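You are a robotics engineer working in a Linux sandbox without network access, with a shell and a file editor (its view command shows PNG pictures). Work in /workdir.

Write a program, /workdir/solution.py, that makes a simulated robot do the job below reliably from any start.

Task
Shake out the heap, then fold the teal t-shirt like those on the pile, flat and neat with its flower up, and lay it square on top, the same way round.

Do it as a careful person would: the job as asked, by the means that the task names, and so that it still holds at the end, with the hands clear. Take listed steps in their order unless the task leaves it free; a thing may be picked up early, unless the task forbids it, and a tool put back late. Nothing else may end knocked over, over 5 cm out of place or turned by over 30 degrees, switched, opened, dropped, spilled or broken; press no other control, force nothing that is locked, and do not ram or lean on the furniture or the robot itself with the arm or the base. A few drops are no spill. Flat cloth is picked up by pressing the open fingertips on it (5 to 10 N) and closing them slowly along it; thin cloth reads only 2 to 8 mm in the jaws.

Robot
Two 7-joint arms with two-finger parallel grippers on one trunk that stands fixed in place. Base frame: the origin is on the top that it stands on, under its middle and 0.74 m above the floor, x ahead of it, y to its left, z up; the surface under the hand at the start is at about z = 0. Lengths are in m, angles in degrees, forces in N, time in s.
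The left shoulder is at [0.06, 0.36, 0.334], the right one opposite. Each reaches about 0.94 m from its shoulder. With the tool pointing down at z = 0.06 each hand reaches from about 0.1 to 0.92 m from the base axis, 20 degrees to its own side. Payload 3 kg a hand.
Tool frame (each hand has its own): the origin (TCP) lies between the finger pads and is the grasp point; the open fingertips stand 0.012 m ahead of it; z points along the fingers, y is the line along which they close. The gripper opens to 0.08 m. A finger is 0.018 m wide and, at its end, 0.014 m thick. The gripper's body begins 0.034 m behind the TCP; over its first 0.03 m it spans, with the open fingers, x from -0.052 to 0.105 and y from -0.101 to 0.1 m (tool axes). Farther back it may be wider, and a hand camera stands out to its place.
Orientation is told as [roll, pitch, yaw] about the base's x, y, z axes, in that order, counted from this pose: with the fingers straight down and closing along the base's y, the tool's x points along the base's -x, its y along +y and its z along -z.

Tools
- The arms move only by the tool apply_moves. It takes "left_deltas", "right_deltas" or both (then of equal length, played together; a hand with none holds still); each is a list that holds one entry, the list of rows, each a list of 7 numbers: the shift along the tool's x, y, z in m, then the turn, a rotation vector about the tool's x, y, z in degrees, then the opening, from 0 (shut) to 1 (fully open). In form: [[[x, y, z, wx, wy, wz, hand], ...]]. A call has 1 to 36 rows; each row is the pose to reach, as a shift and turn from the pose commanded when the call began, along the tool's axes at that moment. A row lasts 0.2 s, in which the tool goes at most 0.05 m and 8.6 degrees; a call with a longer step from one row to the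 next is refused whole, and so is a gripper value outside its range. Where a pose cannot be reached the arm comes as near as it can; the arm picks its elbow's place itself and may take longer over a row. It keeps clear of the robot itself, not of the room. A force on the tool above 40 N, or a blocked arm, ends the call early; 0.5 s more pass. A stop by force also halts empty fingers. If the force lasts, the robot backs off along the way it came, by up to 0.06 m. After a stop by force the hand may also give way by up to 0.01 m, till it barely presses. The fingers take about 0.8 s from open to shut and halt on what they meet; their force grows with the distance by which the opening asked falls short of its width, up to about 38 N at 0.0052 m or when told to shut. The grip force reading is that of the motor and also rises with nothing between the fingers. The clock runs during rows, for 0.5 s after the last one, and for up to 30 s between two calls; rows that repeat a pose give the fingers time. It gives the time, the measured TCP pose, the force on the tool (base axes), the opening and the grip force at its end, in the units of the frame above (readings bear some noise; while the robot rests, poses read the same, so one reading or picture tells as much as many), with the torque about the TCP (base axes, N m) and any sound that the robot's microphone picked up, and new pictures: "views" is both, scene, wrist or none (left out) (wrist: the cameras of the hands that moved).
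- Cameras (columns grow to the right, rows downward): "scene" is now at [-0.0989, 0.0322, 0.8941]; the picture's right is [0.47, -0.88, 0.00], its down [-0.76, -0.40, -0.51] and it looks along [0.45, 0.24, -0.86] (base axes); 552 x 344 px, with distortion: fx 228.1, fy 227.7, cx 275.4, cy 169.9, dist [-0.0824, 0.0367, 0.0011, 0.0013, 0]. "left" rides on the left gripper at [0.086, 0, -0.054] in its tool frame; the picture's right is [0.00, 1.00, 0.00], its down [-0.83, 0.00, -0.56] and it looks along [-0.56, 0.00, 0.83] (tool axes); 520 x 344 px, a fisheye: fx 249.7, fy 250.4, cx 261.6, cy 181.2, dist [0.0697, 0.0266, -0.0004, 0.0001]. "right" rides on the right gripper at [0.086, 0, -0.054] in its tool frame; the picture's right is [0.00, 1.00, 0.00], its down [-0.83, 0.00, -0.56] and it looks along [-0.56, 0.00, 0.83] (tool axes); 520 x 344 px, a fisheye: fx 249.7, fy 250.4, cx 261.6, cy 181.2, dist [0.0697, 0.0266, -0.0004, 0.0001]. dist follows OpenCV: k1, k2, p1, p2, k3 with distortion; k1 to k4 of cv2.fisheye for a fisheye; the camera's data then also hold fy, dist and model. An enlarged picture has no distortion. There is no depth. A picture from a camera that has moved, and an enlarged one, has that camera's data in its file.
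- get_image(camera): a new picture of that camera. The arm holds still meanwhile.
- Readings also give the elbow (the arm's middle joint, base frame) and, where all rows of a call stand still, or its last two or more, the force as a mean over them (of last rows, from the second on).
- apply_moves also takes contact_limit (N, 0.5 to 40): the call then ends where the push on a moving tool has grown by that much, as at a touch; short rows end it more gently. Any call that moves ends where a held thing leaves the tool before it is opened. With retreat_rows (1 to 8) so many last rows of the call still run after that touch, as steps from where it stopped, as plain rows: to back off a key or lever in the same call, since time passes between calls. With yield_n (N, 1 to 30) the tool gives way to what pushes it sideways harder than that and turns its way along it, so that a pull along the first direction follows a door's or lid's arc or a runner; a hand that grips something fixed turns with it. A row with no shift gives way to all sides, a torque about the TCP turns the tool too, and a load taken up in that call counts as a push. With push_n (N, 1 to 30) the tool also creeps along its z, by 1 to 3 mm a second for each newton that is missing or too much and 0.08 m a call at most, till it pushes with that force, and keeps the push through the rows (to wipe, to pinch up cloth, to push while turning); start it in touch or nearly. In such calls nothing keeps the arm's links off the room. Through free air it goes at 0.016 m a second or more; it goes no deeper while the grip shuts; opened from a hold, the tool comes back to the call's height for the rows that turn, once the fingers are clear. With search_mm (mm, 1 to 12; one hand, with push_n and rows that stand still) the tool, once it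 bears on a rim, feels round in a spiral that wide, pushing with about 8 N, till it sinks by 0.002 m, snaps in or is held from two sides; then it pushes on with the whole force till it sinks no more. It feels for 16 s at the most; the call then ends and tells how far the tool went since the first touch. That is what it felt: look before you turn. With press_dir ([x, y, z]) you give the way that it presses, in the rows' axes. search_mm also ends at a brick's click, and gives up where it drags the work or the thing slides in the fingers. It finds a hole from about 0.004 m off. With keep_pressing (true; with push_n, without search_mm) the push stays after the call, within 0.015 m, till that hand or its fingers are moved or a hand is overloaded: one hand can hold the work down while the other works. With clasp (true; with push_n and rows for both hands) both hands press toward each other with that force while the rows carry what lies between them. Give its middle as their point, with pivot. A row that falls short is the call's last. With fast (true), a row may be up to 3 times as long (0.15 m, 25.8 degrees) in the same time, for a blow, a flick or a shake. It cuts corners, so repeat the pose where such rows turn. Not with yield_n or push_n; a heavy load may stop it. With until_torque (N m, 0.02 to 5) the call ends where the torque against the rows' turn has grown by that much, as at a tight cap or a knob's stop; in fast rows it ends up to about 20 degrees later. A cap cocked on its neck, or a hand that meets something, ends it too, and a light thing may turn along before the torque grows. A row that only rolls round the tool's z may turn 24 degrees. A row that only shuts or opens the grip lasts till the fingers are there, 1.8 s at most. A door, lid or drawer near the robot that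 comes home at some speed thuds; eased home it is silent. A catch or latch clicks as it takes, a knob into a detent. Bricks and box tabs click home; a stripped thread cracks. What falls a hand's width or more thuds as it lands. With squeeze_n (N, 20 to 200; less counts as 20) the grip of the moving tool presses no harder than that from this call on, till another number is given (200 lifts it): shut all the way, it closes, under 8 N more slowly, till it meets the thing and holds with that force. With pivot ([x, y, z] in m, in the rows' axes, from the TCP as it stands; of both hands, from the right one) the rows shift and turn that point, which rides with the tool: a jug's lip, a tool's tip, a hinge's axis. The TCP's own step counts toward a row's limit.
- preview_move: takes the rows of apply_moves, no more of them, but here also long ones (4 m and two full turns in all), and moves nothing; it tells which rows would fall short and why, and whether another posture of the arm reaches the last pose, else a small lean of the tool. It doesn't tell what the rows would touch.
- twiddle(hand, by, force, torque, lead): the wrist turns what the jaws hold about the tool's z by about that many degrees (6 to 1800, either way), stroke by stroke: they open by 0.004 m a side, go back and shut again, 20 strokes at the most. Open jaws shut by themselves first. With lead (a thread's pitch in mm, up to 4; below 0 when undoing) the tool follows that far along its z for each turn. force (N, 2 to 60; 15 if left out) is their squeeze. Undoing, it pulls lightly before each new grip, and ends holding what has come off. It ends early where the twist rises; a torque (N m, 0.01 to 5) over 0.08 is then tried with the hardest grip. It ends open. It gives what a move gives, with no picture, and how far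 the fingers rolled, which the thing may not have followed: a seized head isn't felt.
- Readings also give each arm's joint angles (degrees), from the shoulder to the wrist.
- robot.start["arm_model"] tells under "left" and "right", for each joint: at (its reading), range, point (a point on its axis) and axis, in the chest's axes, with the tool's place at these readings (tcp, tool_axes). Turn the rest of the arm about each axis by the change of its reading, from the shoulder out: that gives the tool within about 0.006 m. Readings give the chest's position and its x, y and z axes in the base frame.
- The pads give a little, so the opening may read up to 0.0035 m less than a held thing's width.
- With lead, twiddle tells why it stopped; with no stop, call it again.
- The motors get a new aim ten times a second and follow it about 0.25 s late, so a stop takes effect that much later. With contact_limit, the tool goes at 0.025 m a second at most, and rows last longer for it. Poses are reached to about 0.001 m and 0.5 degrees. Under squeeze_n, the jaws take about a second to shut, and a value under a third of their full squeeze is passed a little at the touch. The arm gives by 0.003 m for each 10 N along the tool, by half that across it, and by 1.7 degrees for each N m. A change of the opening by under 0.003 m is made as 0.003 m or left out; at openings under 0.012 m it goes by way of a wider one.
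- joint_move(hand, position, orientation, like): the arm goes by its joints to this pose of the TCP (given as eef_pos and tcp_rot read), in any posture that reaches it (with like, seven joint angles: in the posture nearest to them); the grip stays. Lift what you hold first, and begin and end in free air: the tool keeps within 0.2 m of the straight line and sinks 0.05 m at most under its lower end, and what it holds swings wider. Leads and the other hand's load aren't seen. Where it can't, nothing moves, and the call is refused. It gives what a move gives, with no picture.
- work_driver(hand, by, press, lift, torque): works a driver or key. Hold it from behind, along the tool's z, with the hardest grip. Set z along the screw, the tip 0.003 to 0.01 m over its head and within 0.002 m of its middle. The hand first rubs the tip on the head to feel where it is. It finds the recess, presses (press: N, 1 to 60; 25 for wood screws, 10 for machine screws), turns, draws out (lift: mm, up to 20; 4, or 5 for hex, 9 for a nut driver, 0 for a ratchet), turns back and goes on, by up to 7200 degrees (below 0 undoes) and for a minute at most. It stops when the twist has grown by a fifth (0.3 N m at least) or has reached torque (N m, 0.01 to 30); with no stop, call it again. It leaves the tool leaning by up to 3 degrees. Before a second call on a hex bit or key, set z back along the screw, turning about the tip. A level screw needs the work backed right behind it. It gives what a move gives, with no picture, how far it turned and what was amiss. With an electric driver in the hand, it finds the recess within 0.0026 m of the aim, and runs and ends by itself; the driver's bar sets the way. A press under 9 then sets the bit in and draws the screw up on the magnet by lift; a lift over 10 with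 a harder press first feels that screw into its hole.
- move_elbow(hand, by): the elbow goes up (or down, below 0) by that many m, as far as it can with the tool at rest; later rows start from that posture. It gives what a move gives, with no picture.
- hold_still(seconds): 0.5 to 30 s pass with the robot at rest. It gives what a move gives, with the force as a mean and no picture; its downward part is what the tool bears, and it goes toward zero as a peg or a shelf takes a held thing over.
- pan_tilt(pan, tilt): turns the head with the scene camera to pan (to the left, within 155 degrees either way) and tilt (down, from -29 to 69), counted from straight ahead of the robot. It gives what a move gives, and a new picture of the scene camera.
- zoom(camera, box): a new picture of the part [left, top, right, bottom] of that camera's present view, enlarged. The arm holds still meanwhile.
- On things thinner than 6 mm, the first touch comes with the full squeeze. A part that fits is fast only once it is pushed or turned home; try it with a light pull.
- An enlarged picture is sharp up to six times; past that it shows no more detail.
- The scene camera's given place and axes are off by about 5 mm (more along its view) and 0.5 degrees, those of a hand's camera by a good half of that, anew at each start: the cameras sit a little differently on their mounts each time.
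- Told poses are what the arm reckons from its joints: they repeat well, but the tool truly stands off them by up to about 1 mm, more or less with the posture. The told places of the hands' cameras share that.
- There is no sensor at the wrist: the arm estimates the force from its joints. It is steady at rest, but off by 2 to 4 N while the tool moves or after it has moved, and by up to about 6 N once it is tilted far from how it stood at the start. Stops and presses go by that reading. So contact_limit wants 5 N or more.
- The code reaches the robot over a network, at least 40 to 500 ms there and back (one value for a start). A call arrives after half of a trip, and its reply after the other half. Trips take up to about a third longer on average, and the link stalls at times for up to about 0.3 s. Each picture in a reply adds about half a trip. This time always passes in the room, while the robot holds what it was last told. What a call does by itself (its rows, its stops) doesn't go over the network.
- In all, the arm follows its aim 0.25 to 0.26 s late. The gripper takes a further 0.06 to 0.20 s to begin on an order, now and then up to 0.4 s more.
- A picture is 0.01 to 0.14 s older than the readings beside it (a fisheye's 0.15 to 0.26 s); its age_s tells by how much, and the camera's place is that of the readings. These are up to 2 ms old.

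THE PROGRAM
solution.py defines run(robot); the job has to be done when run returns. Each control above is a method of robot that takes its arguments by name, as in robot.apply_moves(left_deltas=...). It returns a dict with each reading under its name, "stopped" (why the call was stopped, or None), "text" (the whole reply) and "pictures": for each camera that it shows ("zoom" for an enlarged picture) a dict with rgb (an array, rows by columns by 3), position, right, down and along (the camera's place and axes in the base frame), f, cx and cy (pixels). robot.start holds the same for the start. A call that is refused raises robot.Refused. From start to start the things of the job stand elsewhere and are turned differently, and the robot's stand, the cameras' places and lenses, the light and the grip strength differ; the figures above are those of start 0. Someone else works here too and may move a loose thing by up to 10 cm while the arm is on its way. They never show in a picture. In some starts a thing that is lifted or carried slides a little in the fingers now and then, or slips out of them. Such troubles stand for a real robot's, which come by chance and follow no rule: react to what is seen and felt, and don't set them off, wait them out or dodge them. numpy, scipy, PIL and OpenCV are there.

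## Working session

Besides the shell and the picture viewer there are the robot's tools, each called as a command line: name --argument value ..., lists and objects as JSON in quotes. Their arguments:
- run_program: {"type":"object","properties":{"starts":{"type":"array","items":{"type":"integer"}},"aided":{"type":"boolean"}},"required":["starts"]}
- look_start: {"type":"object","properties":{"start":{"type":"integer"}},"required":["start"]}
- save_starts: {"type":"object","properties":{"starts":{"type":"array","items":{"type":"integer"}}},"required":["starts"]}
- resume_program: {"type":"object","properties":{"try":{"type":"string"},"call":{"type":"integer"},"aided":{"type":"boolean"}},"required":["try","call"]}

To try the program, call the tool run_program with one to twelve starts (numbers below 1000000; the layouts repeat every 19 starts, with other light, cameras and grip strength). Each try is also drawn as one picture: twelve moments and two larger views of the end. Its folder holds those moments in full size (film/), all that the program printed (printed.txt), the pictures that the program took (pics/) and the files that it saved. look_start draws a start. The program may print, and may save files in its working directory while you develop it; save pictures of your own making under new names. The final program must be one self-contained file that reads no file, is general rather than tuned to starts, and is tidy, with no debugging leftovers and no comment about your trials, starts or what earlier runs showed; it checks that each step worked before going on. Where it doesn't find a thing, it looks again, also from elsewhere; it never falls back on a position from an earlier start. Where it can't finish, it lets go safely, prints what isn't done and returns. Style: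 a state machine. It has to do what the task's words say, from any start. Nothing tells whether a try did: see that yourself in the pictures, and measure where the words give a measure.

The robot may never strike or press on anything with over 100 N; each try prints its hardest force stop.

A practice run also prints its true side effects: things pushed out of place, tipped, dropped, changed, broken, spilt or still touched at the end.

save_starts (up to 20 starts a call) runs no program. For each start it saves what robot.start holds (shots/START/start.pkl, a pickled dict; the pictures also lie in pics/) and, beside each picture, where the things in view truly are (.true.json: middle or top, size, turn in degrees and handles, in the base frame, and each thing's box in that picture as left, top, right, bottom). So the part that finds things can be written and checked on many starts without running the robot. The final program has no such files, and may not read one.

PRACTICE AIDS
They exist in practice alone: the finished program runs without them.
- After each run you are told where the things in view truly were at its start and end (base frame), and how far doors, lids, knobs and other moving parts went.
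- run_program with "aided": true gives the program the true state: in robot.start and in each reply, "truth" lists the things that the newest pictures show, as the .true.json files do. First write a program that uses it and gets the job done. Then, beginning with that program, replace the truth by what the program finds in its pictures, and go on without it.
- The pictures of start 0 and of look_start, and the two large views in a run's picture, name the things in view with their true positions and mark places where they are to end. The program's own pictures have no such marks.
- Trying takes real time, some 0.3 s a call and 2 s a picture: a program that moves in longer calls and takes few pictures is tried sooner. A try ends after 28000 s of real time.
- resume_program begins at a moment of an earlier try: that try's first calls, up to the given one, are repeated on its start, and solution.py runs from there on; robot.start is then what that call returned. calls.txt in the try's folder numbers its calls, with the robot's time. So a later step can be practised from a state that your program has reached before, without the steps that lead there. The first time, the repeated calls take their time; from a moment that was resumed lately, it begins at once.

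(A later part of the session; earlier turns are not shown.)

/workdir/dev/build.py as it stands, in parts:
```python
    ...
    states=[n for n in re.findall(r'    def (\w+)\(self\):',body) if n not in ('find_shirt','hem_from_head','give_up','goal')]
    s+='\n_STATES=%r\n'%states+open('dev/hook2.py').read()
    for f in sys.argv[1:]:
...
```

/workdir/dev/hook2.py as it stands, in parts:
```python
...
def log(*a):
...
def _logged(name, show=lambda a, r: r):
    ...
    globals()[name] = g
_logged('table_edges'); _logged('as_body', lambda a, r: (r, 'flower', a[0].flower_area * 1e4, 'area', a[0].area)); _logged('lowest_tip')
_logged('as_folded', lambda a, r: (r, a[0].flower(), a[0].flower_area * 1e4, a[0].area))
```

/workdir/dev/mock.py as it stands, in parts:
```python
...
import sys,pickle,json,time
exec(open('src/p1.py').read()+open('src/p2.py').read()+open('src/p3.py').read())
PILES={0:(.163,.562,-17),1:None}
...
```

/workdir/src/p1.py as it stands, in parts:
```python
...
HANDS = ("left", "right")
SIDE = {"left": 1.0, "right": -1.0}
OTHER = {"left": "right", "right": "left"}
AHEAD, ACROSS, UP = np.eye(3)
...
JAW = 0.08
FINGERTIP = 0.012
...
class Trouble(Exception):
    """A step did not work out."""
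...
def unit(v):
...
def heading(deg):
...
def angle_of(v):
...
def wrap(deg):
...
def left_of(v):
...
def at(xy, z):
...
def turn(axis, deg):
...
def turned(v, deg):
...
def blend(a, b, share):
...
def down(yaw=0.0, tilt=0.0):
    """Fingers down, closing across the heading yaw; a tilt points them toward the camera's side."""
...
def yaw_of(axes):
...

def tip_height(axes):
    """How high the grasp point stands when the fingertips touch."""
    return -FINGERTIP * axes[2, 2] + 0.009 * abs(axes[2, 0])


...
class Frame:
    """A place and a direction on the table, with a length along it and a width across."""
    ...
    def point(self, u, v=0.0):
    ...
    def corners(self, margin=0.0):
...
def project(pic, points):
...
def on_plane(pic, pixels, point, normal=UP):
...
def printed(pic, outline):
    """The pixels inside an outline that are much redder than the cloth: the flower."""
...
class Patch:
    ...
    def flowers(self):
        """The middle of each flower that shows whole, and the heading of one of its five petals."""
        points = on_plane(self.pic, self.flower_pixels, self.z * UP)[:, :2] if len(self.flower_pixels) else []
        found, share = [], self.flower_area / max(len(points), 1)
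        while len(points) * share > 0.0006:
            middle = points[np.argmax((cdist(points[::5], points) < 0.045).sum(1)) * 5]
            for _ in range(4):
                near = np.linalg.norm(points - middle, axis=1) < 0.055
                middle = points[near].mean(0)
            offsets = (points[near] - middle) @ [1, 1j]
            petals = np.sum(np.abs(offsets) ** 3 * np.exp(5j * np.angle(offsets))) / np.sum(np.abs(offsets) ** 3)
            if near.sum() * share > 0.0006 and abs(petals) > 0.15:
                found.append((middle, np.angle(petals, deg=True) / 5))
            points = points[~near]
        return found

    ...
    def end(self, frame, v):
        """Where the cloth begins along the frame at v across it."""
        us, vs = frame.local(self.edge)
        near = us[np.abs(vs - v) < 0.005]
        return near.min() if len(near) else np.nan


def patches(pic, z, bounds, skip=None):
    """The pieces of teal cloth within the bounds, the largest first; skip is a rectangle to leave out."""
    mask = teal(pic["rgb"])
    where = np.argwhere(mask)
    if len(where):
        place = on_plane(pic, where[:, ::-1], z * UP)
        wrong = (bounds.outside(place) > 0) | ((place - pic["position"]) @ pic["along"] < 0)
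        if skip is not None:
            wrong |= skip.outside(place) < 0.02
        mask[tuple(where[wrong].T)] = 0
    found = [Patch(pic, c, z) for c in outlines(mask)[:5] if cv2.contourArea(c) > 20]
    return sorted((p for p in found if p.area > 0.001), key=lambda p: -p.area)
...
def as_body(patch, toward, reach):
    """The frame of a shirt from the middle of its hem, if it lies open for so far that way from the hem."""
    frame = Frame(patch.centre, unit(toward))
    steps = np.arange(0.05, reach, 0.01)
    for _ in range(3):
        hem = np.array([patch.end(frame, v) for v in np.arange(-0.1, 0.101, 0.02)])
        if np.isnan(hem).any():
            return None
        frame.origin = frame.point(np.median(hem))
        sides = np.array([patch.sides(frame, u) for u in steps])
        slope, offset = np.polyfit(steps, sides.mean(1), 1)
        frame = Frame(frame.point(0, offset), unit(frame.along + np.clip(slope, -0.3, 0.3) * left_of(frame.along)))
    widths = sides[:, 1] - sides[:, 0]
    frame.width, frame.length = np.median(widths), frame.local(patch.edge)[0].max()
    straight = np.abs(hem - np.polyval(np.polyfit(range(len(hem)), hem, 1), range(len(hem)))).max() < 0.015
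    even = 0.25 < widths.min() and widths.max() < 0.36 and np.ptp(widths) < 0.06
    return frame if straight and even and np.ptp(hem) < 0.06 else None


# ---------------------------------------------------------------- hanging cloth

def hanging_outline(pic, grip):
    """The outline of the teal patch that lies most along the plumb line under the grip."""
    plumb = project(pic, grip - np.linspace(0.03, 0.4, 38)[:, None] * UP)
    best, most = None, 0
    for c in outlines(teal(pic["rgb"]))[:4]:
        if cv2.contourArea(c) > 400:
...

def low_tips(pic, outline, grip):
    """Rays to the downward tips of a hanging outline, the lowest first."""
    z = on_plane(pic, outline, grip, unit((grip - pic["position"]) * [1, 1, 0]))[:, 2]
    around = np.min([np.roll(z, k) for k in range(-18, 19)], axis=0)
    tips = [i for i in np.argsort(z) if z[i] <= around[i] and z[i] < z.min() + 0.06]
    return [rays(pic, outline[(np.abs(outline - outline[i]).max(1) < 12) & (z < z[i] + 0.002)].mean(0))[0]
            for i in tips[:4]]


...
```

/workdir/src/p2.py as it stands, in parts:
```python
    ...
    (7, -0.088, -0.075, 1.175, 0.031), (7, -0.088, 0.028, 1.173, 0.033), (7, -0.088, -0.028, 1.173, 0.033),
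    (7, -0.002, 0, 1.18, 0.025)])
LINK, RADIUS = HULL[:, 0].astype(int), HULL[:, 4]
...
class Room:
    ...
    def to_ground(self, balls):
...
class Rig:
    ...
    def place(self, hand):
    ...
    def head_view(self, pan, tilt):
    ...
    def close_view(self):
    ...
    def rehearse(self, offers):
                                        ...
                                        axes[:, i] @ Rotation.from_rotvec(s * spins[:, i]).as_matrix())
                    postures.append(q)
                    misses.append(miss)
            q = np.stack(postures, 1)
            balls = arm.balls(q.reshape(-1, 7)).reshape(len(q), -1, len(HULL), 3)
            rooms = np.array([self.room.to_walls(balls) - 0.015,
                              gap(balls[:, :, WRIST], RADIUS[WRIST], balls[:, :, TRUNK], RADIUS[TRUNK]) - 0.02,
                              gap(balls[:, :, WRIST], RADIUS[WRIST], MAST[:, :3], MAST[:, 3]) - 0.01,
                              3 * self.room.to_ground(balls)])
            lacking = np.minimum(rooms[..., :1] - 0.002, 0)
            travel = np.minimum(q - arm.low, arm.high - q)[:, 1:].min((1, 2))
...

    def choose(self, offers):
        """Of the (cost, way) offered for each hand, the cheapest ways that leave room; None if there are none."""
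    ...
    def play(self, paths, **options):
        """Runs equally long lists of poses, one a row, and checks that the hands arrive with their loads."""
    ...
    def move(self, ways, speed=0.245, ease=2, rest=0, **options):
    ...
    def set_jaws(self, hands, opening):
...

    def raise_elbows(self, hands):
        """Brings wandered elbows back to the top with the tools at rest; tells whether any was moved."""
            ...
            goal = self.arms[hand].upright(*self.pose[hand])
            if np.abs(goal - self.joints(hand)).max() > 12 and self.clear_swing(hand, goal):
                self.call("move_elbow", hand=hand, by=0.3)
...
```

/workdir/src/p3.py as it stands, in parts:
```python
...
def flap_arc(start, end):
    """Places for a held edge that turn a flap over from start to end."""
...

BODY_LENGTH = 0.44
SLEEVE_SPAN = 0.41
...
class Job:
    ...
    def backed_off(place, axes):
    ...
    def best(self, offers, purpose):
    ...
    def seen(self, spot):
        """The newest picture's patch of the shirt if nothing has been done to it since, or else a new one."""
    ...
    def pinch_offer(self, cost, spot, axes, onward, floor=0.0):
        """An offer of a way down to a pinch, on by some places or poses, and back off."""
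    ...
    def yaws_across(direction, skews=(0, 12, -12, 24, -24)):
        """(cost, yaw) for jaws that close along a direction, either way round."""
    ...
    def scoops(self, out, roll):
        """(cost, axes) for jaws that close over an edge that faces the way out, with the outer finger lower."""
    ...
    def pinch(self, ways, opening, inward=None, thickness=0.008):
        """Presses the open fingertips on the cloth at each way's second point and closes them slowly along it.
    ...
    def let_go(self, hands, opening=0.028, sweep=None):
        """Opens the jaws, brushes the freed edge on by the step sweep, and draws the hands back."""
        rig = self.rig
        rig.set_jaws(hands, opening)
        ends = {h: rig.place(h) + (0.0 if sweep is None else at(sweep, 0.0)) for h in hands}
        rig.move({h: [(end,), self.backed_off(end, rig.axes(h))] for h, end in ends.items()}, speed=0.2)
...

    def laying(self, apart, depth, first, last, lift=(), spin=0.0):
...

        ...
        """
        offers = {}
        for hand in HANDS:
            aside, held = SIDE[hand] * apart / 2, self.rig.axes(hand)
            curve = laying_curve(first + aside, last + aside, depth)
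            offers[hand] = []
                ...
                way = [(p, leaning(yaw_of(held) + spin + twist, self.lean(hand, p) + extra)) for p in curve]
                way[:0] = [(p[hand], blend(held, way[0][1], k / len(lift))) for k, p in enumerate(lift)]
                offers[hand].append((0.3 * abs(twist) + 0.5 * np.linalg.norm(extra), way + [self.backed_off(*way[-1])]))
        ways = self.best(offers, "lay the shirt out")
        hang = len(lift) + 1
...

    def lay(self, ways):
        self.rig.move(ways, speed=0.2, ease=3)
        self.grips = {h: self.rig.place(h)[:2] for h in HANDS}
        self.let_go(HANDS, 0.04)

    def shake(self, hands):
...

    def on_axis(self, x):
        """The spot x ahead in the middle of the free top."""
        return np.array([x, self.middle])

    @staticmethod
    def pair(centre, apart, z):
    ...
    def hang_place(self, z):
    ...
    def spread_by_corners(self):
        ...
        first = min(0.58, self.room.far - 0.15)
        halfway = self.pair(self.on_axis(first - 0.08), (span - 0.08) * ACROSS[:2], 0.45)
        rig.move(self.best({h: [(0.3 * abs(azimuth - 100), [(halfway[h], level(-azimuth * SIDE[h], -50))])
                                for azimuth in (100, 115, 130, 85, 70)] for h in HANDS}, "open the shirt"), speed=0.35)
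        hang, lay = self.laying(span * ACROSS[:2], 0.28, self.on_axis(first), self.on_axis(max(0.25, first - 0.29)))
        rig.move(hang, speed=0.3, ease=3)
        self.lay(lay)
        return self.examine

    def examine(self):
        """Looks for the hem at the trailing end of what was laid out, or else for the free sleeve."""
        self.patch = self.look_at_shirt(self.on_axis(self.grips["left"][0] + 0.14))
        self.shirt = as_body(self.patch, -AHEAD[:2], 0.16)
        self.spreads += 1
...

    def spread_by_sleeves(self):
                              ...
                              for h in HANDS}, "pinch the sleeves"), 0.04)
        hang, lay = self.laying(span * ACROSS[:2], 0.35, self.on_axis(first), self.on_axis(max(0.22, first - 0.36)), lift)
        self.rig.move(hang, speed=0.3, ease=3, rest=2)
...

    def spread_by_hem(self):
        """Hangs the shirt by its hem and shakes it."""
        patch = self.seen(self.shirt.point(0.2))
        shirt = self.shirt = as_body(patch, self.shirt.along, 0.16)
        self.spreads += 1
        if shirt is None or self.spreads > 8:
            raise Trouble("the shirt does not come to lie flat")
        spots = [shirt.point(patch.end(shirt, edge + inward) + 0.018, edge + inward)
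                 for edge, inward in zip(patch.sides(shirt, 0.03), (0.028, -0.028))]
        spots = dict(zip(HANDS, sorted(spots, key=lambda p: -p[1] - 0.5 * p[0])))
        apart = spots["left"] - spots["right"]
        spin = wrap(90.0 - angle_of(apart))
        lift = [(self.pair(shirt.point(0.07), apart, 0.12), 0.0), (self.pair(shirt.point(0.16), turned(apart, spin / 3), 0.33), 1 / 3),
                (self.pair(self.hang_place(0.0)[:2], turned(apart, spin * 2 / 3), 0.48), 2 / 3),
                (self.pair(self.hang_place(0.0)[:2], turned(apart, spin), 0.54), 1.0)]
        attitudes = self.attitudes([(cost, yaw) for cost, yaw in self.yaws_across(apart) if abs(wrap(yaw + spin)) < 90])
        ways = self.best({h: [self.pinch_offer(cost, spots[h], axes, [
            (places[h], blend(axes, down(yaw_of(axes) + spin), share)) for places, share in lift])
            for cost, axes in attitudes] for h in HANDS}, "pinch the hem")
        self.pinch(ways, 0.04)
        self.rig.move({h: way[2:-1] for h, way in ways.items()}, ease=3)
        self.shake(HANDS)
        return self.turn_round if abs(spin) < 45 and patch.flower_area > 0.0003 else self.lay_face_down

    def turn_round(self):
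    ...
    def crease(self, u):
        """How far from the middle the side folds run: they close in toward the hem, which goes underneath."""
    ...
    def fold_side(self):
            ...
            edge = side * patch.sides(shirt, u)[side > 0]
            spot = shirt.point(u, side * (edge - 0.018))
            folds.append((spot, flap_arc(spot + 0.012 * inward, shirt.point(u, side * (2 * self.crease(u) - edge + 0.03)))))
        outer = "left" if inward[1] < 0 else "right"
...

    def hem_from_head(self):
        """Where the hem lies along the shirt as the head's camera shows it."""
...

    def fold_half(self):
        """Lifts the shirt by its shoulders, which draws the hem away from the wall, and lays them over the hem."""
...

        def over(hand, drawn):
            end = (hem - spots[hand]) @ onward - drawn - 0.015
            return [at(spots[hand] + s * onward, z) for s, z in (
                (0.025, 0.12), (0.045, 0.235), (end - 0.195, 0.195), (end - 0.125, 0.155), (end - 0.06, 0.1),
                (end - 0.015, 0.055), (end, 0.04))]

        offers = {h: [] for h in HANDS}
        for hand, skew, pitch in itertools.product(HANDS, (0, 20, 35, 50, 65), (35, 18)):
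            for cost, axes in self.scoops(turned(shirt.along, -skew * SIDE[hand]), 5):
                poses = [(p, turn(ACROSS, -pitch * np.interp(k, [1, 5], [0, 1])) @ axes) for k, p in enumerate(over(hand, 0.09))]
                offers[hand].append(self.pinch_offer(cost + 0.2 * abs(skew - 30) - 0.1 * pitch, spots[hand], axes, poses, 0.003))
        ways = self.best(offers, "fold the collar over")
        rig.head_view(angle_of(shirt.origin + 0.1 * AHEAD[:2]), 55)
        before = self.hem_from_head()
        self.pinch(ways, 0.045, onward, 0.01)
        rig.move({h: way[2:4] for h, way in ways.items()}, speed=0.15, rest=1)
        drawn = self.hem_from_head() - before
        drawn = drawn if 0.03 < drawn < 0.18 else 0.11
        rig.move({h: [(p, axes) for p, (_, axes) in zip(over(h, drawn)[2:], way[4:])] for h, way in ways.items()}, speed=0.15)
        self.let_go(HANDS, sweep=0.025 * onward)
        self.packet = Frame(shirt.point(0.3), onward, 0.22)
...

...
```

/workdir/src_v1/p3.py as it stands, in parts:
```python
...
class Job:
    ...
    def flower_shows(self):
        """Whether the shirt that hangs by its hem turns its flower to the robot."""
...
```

View /workdir/pics/m.png

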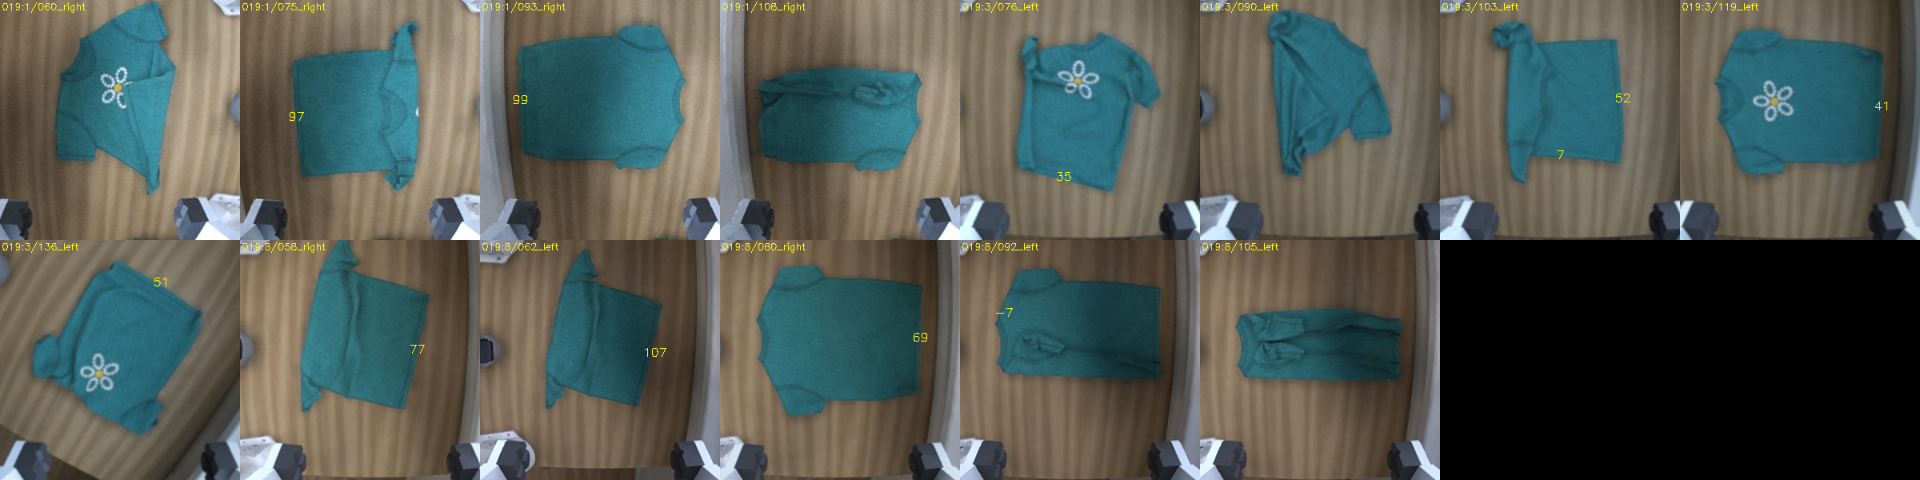

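```bash
cd /workdir; cp -r src src_v2; python3 - <<'E'
import re
def sub(f, a, b):
    s=open(f).read(); assert s.count(a)==1,(f,a,s.count(a)); open(f,'w').write(s.replace(a,b))
p1,p2,p3='src/p1.py','src/p2.py','src/p3.py'
sub(p1,'''def tip_height(axes):
    """How high the grasp point stands when the fingertips touch."""
    return -FINGERTIP * axes[2, 2] + 0.009 * abs(axes[2, 0])
''','''def tip_height(axes, opening=0.0):
    """How high the grasp point stands when the fingertips touch."""
    return -FINGERTIP * axes[2, 2] + 0.009 * abs(axes[2, 0]) + (0.01 + opening / 2) * abs(axes[2, 1])
''')
sub(p1,'''            if near.sum() * share > 0.0006 and abs(petals) > 0.15:
                found.append((middle, np.angle(petals, deg=True) / 5))
''','''            spin = np.angle(petals, deg=True) / 5
            sizes = np.bincount(np.rint((np.angle(offsets, deg=True) - spin) / 72).astype(int) % 5, minlength=5)
            if near.sum() * share > 0.0006 and abs(petals) > 0.15 and sizes.min() > 0.55 * sizes.max():
                found.append((middle, spin))
''')
sub(p1,'''        return near.min() if len(near) else np.nan

''','''        return near.min() if len(near) else np.nan

    def seam(self, frame):
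        """How plainly a dark seam runs along the edge where the frame begins."""
        vs, us = np.arange(-0.1, 0.101, 0.02), np.arange(0.002, 0.027, 0.002)
        ends = np.polyfit(vs, [self.end(frame, v) for v in vs], 4)
        vs = np.arange(-0.1, 0.1, 0.004)
        points = frame.point((np.polyval(ends, vs)[:, None] + us)[..., None], vs[:, None, None])
        pixels = project(self.pic, np.insert(points, 2, self.z, axis=-1)).astype(np.float32)
        green = cv2.remap(self.pic["rgb"][..., 1].astype(np.float32), pixels[..., 0], pixels[..., 1], cv2.INTER_LINEAR)
        cuts = np.log(green + 4).reshape(5, -1, len(us)).mean(1)
        return np.median((np.minimum(cuts[:, :-4], cuts[:, 4:]) - cuts[:, 2:-2]).max(1))

''')
sub(p1,'''    for _ in range(3):
        hem = np.array([patch.end(frame, v) for v in np.arange(-0.1, 0.101, 0.02)])
        if np.isnan(hem).any():
            return None
        frame.origin = frame.point(np.median(hem))
        sides = np.array([patch.sides(frame, u) for u in steps])
        slope, offset = np.polyfit(steps, sides.mean(1), 1)
        frame = Frame(frame.point(0, offset), unit(frame.along + np.clip(slope, -0.3, 0.3) * left_of(frame.along)))
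''','''    slope = offset = 0.0
    for _ in range(4):
        frame = Frame(frame.point(0, offset), unit(frame.along + np.clip(slope, -0.3, 0.3) * left_of(frame.along)))
        hem = np.array([patch.end(frame, v) for v in np.arange(-0.1, 0.101, 0.02)])
        if np.isnan(hem).any():
            return None
        frame.origin = frame.point(np.median(hem))
        sides = np.array([patch.sides(frame, u) for u in steps])
        slope, offset = np.polyfit(steps, sides.mean(1), 1)
''')
sub(p1,'''    return frame if straight and even and np.ptp(hem) < 0.06 else None

''','''    return frame if straight and even and np.ptp(hem) < 0.06 else None


def open_hem(patch):
    """The frame of a shirt from its hem, whichever way that lies, if it lies open."""
    frames = [frame for way in range(0, 360, 30) if (frame := as_body(patch, heading(way), 0.16))]
    frame = max(frames, key=patch.seam, default=None)
    return frame if frame and patch.seam(frame) > 0.018 else None

''')
sub(p1,'''def low_tips(pic''','''def flower_shows(pic, grip):
    """Whether a shirt that hangs by its hem turns its flower to the camera."""
    outline = hanging_outline(pic, grip)
    pixels = [] if outline is None else printed(pic, outline)
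    if len(pixels) == 0:
        return False
    off = on_plane(pic, pixels, grip, AHEAD) - (grip - 0.27 * UP)
    return ((np.abs(off[:, 1]) < 0.07) & (np.abs(off[:, 2]) < 0.12)).sum() > 0.01 * cv2.contourArea(outline)


def low_tips(pic''')
sub(p2,'''    (7, -0.002, 0, 1.18, 0.025)])''','''    (7, -0.002, 0, 1.18, 0.025), (7, 0.008, 0, 1.191, 0.009)]
    + [(7, -0.088 + x, y, 1.191, 0.009) for x in (-0.017, 0.017) for y in (-0.092, 0.092)])''')
sub(p2,"3 * self.room.to_ground(balls)])","3 * self.room.to_ground(balls) - 0.015])")

sub(p3,'''                way[:0] = [(p[hand], blend(held, way[0][1], k / len(lift))) for k, p in enumerate(lift)]
                offers[hand].append((0.3 * abs(twist) + 0.5 * np.linalg.norm(extra), way + [self.backed_off(*way[-1])]))
''','''                place, axes = way.pop()
                way.append((at(place, max(place[2], tip_height(axes, 0.04) + 0.008)), axes))
                way[:0] = [(p[hand], blend(held, way[0][1], k / len(lift))) for k, p in enumerate(lift)]
                inward = max(0.0, -extra @ unit(aside))
                offers[hand].append((0.3 * abs(twist) + 0.5 * np.linalg.norm(extra) + inward, way + [self.backed_off(*way[-1])]))
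''')
sub(p3,'''        offers = {}
        for hand in HANDS:
            aside, held''','''        offers = {}
        self.rig.raise_elbows(HANDS, 25)
        for hand in HANDS:
            aside, held''')
sub(p2,'''    def raise_elbows(self, hands):''','''    def raise_elbows(self, hands, beyond=12):''')
sub(p2,'''.max() > 12 and self.clear_swing''','''.max() > beyond and self.clear_swing''')
sub(p3,'''    def lay(self, ways):
        self.rig.move(ways, speed=0.2, ease=3)
        self.grips = {h: self.rig.place(h)[:2] for h in HANDS}
        self.let_go(HANDS, 0.04)
''','''    def lay(self, ways, smooth=False):
        """Lays the cloth out and lets go; to smooth it, the jaws first stroke its pleats outward as they open."""
        rig = self.rig
        rig.move(ways, speed=0.2, ease=3)
        self.grips = {h: rig.place(h)[:2] for h in HANDS}
        if smooth:
            strokes = {h: unit(self.grips[h] - self.grips[OTHER[h]]) for h in HANDS}
            rig.play({h: [(at(self.grips[h] + 0.6 * opening * strokes[h], tip_height(rig.axes(h), opening) + 0.003),
                           rig.axes(h), opening / JAW) for opening in (0.0, 0.0, 0.0, 0.014, 0.022, 0.03, 0.03)] for h in HANDS})
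        self.let_go(HANDS, 0.03 if smooth else 0.04)
''')
sub(p3,'''        rig.set_jaws(hands, opening)
        ends''','''        if any(rig.grip[h] != opening / JAW for h in hands):
            rig.set_jaws(hands, opening)
        ends''')
sub(p3,'''    def on_axis(self, x):
        """The spot x ahead in the middle of the free top."""
        return np.array([x, self.middle])
''','''    def on_axis(self, x, span=0.0):
        """The spot x ahead in the middle of the free top, with room beside the pile for hands that are a span apart."""
        return np.array([x, min(self.middle, self.room.pile.corners()[:, 1].min() - 0.05 - span / 2)])
''')
sub(p3,"self.on_axis(first - 0.08), (span","self.on_axis(first - 0.08, span), (span")
sub(p3,"0.28, self.on_axis(first), self.on_axis(max(0.25, first - 0.29)))","0.28, self.on_axis(first, span), self.on_axis(max(0.25, first - 0.29), span))")
sub(p3,"0.35, self.on_axis(first), self.on_axis(max(0.22, first - 0.36)), lift)","0.35, self.on_axis(first, span), self.on_axis(max(0.22, first - 0.36), span), lift)")
sub(p3,'''        """Looks for the hem at the trailing end of what was laid out, or else for the free sleeve."""''','''        """Goes on by the hem of what was laid out if that lies open, or else by the sleeves."""''')
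sub(p3,"self.shirt = as_body(self.patch, -AHEAD[:2], 0.16)","self.shirt = open_hem(self.patch)")
sub(p3,'''        """Hangs the shirt by its hem and shakes it."""
        patch = self.seen(self.shirt.point(0.2))
        shirt = self.shirt = as_body(patch, self.shirt.along, 0.16)
''','''        """Hangs the shirt by its hem, with the flower away from the robot if the hands can turn so far, and shakes it."""
        patch = self.seen(self.shirt.point(0.2))
        shirt = self.shirt = as_body(patch, self.shirt.along, 0.16) or open_hem(patch)
''')
sub(p3,'''        spots = [shirt.point(patch.end(shirt, edge + inward) + 0.018, edge + inward)
                 for edge, inward in zip(patch.sides(shirt, 0.03), (0.028, -0.028))]
        spots = dict(zip(HANDS, sorted(spots, key=lambda p: -p[1] - 0.5 * p[0])))
        apart = spots["left"] - spots["right"]
        spin = wrap(90.0 - angle_of(apart))
        lift = [(self.pair(shirt.point(0.07), apart, 0.12), 0.0), (self.pair(shirt.point(0.16), turned(apart, spin / 3), 0.33), 1 / 3),
                (self.pair(self.hang_place(0.0)[:2], turned(apart, spin * 2 / 3), 0.48), 2 / 3),
                (self.pair(self.hang_place(0.0)[:2], turned(apart, spin), 0.54), 1.0)]
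        attitudes = self.attitudes([(cost, yaw) for cost, yaw in self.yaws_across(apart) if abs(wrap(yaw + spin)) < 90])
        ways = self.best({h: [self.pinch_offer(cost, spots[h], axes, [
            (places[h], blend(axes, down(yaw_of(axes) + spin), share)) for places, share in lift])
            for cost, axes in attitudes] for h in HANDS}, "pinch the hem")
        self.pinch(ways, 0.04)
        self.rig.move({h: way[2:-1] for h, way in ways.items()}, ease=3)
        self.shake(HANDS)
        return self.turn_round if abs(spin) < 45 and patch.flower_area > 0.0003 else self.lay_face_down
''','''        corners = [shirt.point(patch.end(shirt, edge + inward) + 0.018, edge + inward)
                   for edge, inward in zip(patch.sides(shirt, 0.03), (0.028, -0.028))]
        face_up = any(np.linalg.norm(middle - shirt.point(0.28)) < 0.05 for middle, _ in patch.flowers())
        for turned_away, (left, right) in zip((not face_up, face_up), (corners, corners[::-1])):
            if turned_away and (ways := self.ways_by_hem(left, right)):
                break
        else:
            turned_away, ways = False, self.ways_by_hem(*(corners if face_up else corners[::-1]))
        if ways is None:
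            raise Trouble("there is no room to pinch the hem")
        self.pinch(ways, 0.04)
        self.rig.move({h: way[2:-1] for h, way in ways.items()}, ease=3)
        self.shake(HANDS)
        grip = (self.rig.place("left") + self.rig.place("right")) / 2
        self.rig.head_view(angle_of(grip + 0.1 * AHEAD), 50)
        return self.turn_round if face_up and not turned_away or flower_shows(self.rig.close_view(), grip) else self.lay_face_down

    def ways_by_hem(self, left, right):
        """The hands' ways to pinch the hem at two spots and to hang it across before the robot, or None."""
        shirt, spots, apart, top = self.shirt, {"left": left, "right": right}, left - right, self.hang_place(0.0)[:2]
        spin = wrap(90.0 - angle_of(apart))
        if abs(spin) > 120:
            return None
        lift = [(self.pair(centre, turned(apart, spin * k / 3), z), k / 3)
                for k, (centre, z) in enumerate(((shirt.point(0.07), 0.12), (shirt.point(0.16), 0.33), (top, 0.48), (top, 0.54)))]
        attitudes = self.attitudes([(cost, yaw) for cost, yaw in self.yaws_across(apart) if abs(wrap(yaw + spin)) < 90])
        return self.rig.choose({h: [self.pinch_offer(cost, spots[h], axes, [
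            (places[h], blend(axes, down(yaw_of(axes) + spin), share)) for places, share in lift])
            for cost, axes in attitudes] for h in HANDS})
''')
sub(p3,'''        self.lay(lay)
        self.shirt = Frame(last, -AHEAD[:2])''','''        self.lay(lay, smooth=True)
        self.shirt = Frame(last, -AHEAD[:2])''')
sub(p3,'''            spot = shirt.point(u, side * (edge - 0.018))
            folds.append((spot, flap_arc(spot + 0.012 * inward, shirt.point(u, side * (2 * self.crease(u) - edge + 0.03)))))''',
'''            spot = shirt.point(u, side * (edge - _BITE[side]))
            folds.append((spot, flap_arc(spot + 0.012 * inward, shirt.point(u, side * (2 * self.crease(u) - edge + _BITE[side] + 0.016)))))''')
s=open(p3).read()
a=s.index('    def hem_from_head'); b=s.index('    def fold_half')
open(p3,'w').write(s[:a]+s[b:])
sub(p3,'''        def over(hand, drawn):
            end = (hem - spots[hand]) @ onward - drawn - 0.015
            return [at(spots[hand] + s * onward, z) for s, z in (
                (0.025, 0.12), (0.045, 0.235), (end - 0.195, 0.195), (end - 0.125, 0.155), (end - 0.06, 0.1),
                (end - 0.015, 0.055), (end, 0.04))]

        offers = {h: [] for h in HANDS}
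        for hand, skew, pitch in itertools.product(HANDS, (0, 20, 35, 50, 65), (35, 18)):
            for cost, axes in self.scoops(turned(shirt.along, -skew * SIDE[hand]), 5):
                poses = [(p, turn(ACROSS, -pitch * np.interp(k, [1, 5], [0, 1])) @ axes) for k, p in enumerate(over(hand, 0.09))]
''','''        offers = {h: [] for h in HANDS}
        for hand, skew, pitch in itertools.product(HANDS, (0, 20, 35, 50, 65), (35, 18)):
            end = (hem - spots[hand]) @ onward - 0.105
            over = [at(spots[hand] + s * onward, z) for s, z in (
                (0.025, 0.12), (0.045, 0.235), (end - 0.195, 0.195), (end - 0.125, 0.155), (end - 0.06, 0.1),
                (end - 0.015, 0.055), (end, 0.04))]
            for cost, axes in self.scoops(turned(shirt.along, -skew * SIDE[hand]), 5):
                poses = [(p, turn(ACROSS, -pitch * np.interp(k, [1, 5], [0, 1])) @ axes) for k, p in enumerate(over)]
''')
sub(p3,'''        rig.head_view(angle_of(shirt.origin + 0.1 * AHEAD[:2]), 55)
        before = self.hem_from_head()
        self.pinch(ways, 0.045, onward, 0.01)
        rig.move({h: way[2:4] for h, way in ways.items()}, speed=0.15, rest=1)
        drawn = self.hem_from_head() - before
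        drawn = drawn if 0.03 < drawn < 0.18 else 0.11
        rig.move({h: [(p, axes) for p, (_, axes) in zip(over(h, drawn)[2:], way[4:])] for h, way in ways.items()}, speed=0.15)
''','''        self.pinch(ways, 0.045, onward, 0.01)
        rig.move({h: way[2:-1] for h, way in ways.items()}, speed=0.15)
''')
sub(p3,'BODY_LENGTH = 0.44','_BITE = {1.0: 0.010, -1.0: 0.004}\nBODY_LENGTH = 0.44')
s=open('dev/stop.py').read()
a=s.index('_hem = '); b=s.index('_let = ')
open('dev/stop.py','w').write(s[:a]+s[b:])
s=open('dev/hook2.py').read()
open('dev/hook2.py','w').write(s+"_logged('flower_shows'); _logged('open_hem', lambda a, r: (r, r and a[0].seam(r)))\n")
s=open('dev/hook2.py').read()
s=s.replace("_logged('as_body', lambda a, r: (r, 'flower', a[0].flower_area * 1e4, 'area', a[0].area)); ","")
s+='''_ab = as_body
def as_body(patch, toward, reach):
    r = _ab(patch, toward, reach)
    if reach > 0.17: log('   as_body', r, 'flower', patch.flower_area * 1e4, 'area', patch.area)
    return r
'''
open('dev/hook2.py','w').write(s)
E
cat dev/mock.py
```

```text
"""Offline dry run: kinematic robot, painted pictures, scripted cloth."""
import sys,pickle,json,time
exec(open('src/p1.py').read()+open('src/p2.py').read()+open('src/p3.py').read())
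PILES={0:(.163,.562,-17),1:None}
def dens(P,n=12):
    P=np.array(P,float); return np.vstack([np.linspace(a,b,n,endpoint=False) for a,b in zip(P,np.roll(P,-1,0))])
def shirt_poly(tuck):
    t=[(0.27,0.18),(0.36,0.18)] if tuck else [(0.27,0.205),(0.33,0.24)]
    h=[(0,0.157),(0.26,0.157)]+t+[(0.39,0.135),(0.44,0.055),(0.425,0)]
    return h+[(u,-v) for u,v in h[-2::-1]]
class Refused(Exception): pass
class Mock:
    Refused=Refused
    def __init__(s,n,case):
        s.start=pickle.load(open(f'shots/{n}/start.pkl','rb')); s.case=case
        s.arms={h:Arm(s.start,h) for h in HANDS}; s.q={h:np.array([s.start[h+'_joint angles']]) for h in HANDS}
        s.w={h:0.08 for h in HANDS}; s.t=0; s.head=s.start['head pan, tilt']
        T=json.load(open(f'shots/{n}/pics/000_scene.true.json'))['things']; c=np.array(T[0]['centre'][:2])
        s.far=0.645 if c[0]<0.15 else 0.745; s.left=0.545 if c[1]<0 else 0.845
        import glob
        p=[t for m in (n,n+19) for f in glob.glob(f'shots/{m}/pics/*.true.json') for t in json.load(open(f))['things'] if 'yaw' in t]
        if p: p=max(p,key=lambda t:t['centre'][2]); pc,pa=np.array(p['centre'][:2]),p['yaw']+90
        else:
            b=[as_folded(x) for x in patches(s.start['pictures']['scene'],0.04,Room(s.far,s.left).bounds())]; b=[x for x in b if x][0]; pc,pa=b.point(b.length/2),angle_of(b.along)
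        s.pile=Frame(pc-0.106*heading(pa),heading(pa),0.212,0.178)
        s.cloth=[c+0.085*heading(a) for a in range(0,360,30)]; s.cmd={h:s.fk(h) for h in HANDS}
        s.flower=None; s.worst={}; s.state=''; s.room=Room(s.far,s.left,s.pile,0.042); s.calls=0
    def fk(s,h):
        a=s.arms[h]; T,S=a.links(s.q[h]); return T[0,7]@a.tcp+S[0,7],T[0,7]@a.tool
    def reply(s,cams=()):
        s.calls+=1
        r={'t':s.t,'stopped':None,'text':'','pictures':{c:s.paint(c) for c in cams}}
        for h in HANDS:
            p,R=s.fk(h); r[h+'_eef_pos']=p; r[h+'_tcp_rot']=Rotation.from_matrix(R@TOOL_DOWN).as_euler('xyz',degrees=True)
            r[h+'_gripper_width']=s.w[h]; r[h+'_joint angles']=s.q[h][0]
        return r
    def paint(s,cam):
        if cam in HANDS:
            pic=dict(s.start['pictures'][cam]); p,R=s.fk(cam)
            pic.update(position=p+R@HAND_CAMERA,right=R[:,1],down=R@[-.829,0,-.559],along=R@[-.559,0,.829])
        else:
            pic=dict(s.start['pictures']['scene']); pan,tilt=s.head; R=turn(UP,pan)@turn(ACROSS,tilt)
            pic.update(right=-R[:,1],down=-R[:,2],along=R[:,0])
        H,W=pic['rgb'].shape[:2]; im=np.full((H,W,3),(120,115,110),np.uint8)
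        d=rays(pic,np.mgrid[:W,:H].reshape(2,-1).T); g=pic['position']-d*(pic['position'][2]/np.minimum(d[:,2:],-1e-6))
        im[((g[:,0]<s.far)&(g[:,0]>-.1)&(g[:,1]<s.left)&(g[:,1]>s.left-1.24)).reshape(W,H).T]=(160,125,85)
        def poly(P,z,c):
            P=np.insert(dens(P),2,z,axis=1)
            if ((P-pic['position'])@pic['along']).min()>0.03: cv2.fillPoly(im,[np.rint(project(pic,P)*8).astype(np.int32)],c,shift=3)
        def flower(c,z):
            for k in range(5): poly([c+0.025*heading(72*k)+0.011*heading(a) for a in range(0,360,30)],z,(230,230,220))
        if cam in HANDS or s.left<0.6:
            poly(s.pile.corners(),0.042,(40,130,140)); flower(s.pile.point(0.075),0.042)
        if s.cloth is not None: poly(s.cloth,0.006,(40,130,140))
        if s.flower is not None: flower(s.flower,0.01)
        pic['rgb']=im; return pic
    def note(s):
        b={h:s.arms[h].balls(s.q[h])[0] for h in HANDS}
        v=dict(arms=gap(b['left'],RADIUS,b['right'],RADIUS),wall=min(s.room.to_walls(x) for x in b.values()),gnd=min(s.room.to_ground(x) for x in b.values()),own=min(gap(x[WRIST],RADIUS[WRIST],x[TRUNK],RADIUS[TRUNK]) for x in b.values()))
        w=s.worst.setdefault(s.state,{})
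        for k in v: w[k]=min(w.get(k,9),v[k])
    def apply_moves(s,views=None,fast=False,push_n=None,**k):
        hs=[h for h in HANDS if h+'_deltas' in k]; n=len(k[hs[0]+'_deltas'][0]); assert n<=36
        base=dict(s.cmd)
        for i in range(n):
            for h in hs:
                row=k[h+'_deltas'][0][i]; assert 0<=row[6]<=1
                p=base[h][0]+base[h][1]@row[:3]; R=base[h][1]@Rotation.from_rotvec(row[3:6],degrees=True).as_matrix()
                f=3 if fast else 1
                if np.linalg.norm(p-s.cmd[h][0])>0.05*f or np.degrees(Rotation.from_matrix(R.T@s.cmd[h][1]).magnitude())>8.6*f: raise Refused('step')
                s.cmd[h]=p,R
                s.q[h],m=s.arms[h].solve(s.q[h],(p-(0.008*UP if push_n else 0))[None],R[None],8); s.w[h]=max(0.003,row[6]*JAW)
                w=s.worst.setdefault(s.state,{}); w['miss']=min(w.get('miss',0),-m[0])
            s.note(); s.t+=0.2
        if push_n:
            for h in hs: s.cmd[h]=s.fk(h)
        s.t+=0.7
        return s.reply(hs if views else ())
    def get_image(s,camera): return s.reply([camera])
    def pan_tilt(s,pan,tilt): s.head=pan,tilt; return s.reply(['scene'])
    def zoom(s,camera,box): return {'pictures':{'zoom':s.paint('scene')}}
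    def move_elbow(s,hand,by):
        s.q[hand]=s.arms[hand].upright(*s.fk(hand))[None]; s.t+=2; print('   elbow',hand,s.state); return s.reply()
    def joint_move(s,hand,position,orientation,like):
        s.q[hand]=np.array([like]); s.cmd[hand]=s.fk(hand); s.t+=2; return s.reply()
_choose=Rig.choose
DEBUG=[False]
def why(rig,offers):
    res=rig.rehearse({h:[w for _,w in o] for h,o in offers.items()})
    for h in offers:
        balls,room,strain=res[h]; print('   why unreachable',int(np.isinf(strain).sum())); room=np.where(np.isinf(strain),-9+room,room)
        i=int(np.argmax(room)); b=balls[i]
        terms=dict(wall=rig.room.to_walls(b)-.015,own=gap(b[:,WRIST],RADIUS[WRIST],b[:,TRUNK],RADIUS[TRUNK])-.02,mast=gap(b[:,WRIST],RADIUS[WRIST],MAST[:,:3],MAST[:,3])-.01,gnd=3*rig.room.to_ground(b))
        w=offers[h][i][1]
        print('   why',h,'ok',int((room>=0).sum()),'/',len(room),'best',round(room[i],3),'cost',offers[h][i][0],{k:(round(float(v.min()),3),int(v.argmin())) for k,v in terms.items()},'of',len(b),np.round(w[1 if len(w)>1 else 0][0],3))
    g=[(gap(res['left'][0][i],RADIUS,res['right'][0][j],RADIUS),i,j) for i in (np.where(res['left'][1]>=0)[0] if 'left' in offers else [0])[:40] for j in (np.where(res['right'][1]>=0)[0] if 'right' in offers else [0])[:40]]
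    if g: x=max(g,key=lambda x:x[0].min()); print('   why arms',np.round(x[0],2).tolist())
def choose(self,offers):
    r=_choose(self,offers)
    if r is None and DEBUG[0]: why(self,offers)
    return r
Rig.choose=choose
_safe=Rig.safe
def safe(self,ways):
    r=_safe(self,ways)
    if not r and DEBUG[0]: why(self,{h:[(0,w)] for h,w in ways.items()}); print({h:self.joints(h).round() for h in HANDS},{h:yaw_of(self.axes(h)) for h in HANDS})
    return r
Rig.safe=safe
def dry(n,case,verbose=False):
    DEBUG[0]=verbose; m=Mock(n,case); job=Job(m); G=globals(); job.check_stack=lambda:None
    G['hanging_outline']=lambda pic,grip: np.rint(project(pic,np.array([grip,grip-(0.47 if job.passes else 0.3)*UP,grip-0.1*ACROSS]))).astype(int)
    G['lowest_tip']=lambda sc,a,b,grip: grip+[-0.03,0.03*(-1)**n,-(0.43 if job.passes else 0.24)]
    orig=job.let_go
    job.hem_from_head=lambda it=iter((0,0.09)*9): next(it)
    def let_go(hands,*a,**k):
        L,R=[job.rig.place(h)[:2] for h in HANDS]; st=m.state; c=(L+R)/2; m.flower=None
        if st=='spread_by_corners':
            j=1 if n%2 else -1; m.cloth=[c+[x,j*y] for x,y in ((-.01,.26),(.05,.2),(.18,.05),(.25,-.07),(.27,-.14),(.15,-.15),(.03,-.2),(-.01,-.26))]
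        elif st=='spread_by_sleeves':
            m.cloth=[c+p for p in ((-.01,.235),(.05,.2),(.06,.157),(.33,.157),(.33,-.157),(.06,-.157),(.05,-.2),(-.01,-.235))]
            if case=='F': m.flower=c+[0.06,0]
        elif st in ('lay_face_down','turn_round'):
            d=np.array([-1.,0] if st=='lay_face_down' else [0,-1.]); m.f=Frame(c-0.02*d,d); m.P=np.array(shirt_poly(n%2)); m.cloth=[m.f.point(*p) for p in m.P]
            if st=='turn_round': m.flower=m.f.point(0.29)
        elif st=='fold_side':
            sd=job.sides_left[0]; m.P[:,1]=sd*np.minimum(sd*m.P[:,1],job.crease(m.P[:,0])); m.cloth=[m.f.point(*p) for p in m.P]
        elif st=='fold_half':
            m.cloth=[c+p for p in ((-.19,.09),(.02,.092),(.03,.05),(.03,-.05),(.02,-.092),(-.19,-.09))]; m.flower=c+[-0.12,0]
        elif st=='tow': m.cloth=None
        if verbose: print('   release',st,[(h,np.round(job.rig.place(h),3).tolist(),round(yaw_of(job.rig.axes(h))),round(math.degrees(math.acos(min(1,-job.rig.axes(h)[2,2]))))) for h in hands])
        orig(hands,*a,**k)
    job.let_go=let_go
    state=job.survey; out=[]
    while state:
        m.state=state.__name__; t=time.time(); t0=m.t
        try: state=state()
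        except Trouble as e:
            import traceback
            print(n,case,'TROUBLE in',m.state,e,[f.name+':%d'%f.lineno for f in traceback.extract_tb(e.__traceback__)][1:]); return job,m
        if verbose: print(m.state,'cpu %.1f sim %.0f'%(time.time()-t,m.t-t0),{k:round(float(v),3) for k,v in m.worst.get(m.state,{}).items()})
    print(n,case,'ok t=%.0f calls=%d middle=%.2f top=%.3f'%(m.t,m.calls,job.middle,job.room.pile_top),{k:(round(float(min(w[k] for w in m.worst.values())),3),min(m.worst,key=lambda s:m.worst[s][k])) for k in ('arms','wall','gnd','own','miss')})
    return job,m
if __name__=='__main__':
    ns=[int(a) for a in sys.argv[2:]]
    for n in ns:
        for case in sys.argv[1].replace('v',''): dry(n,case,'v' in sys.argv[1])
```

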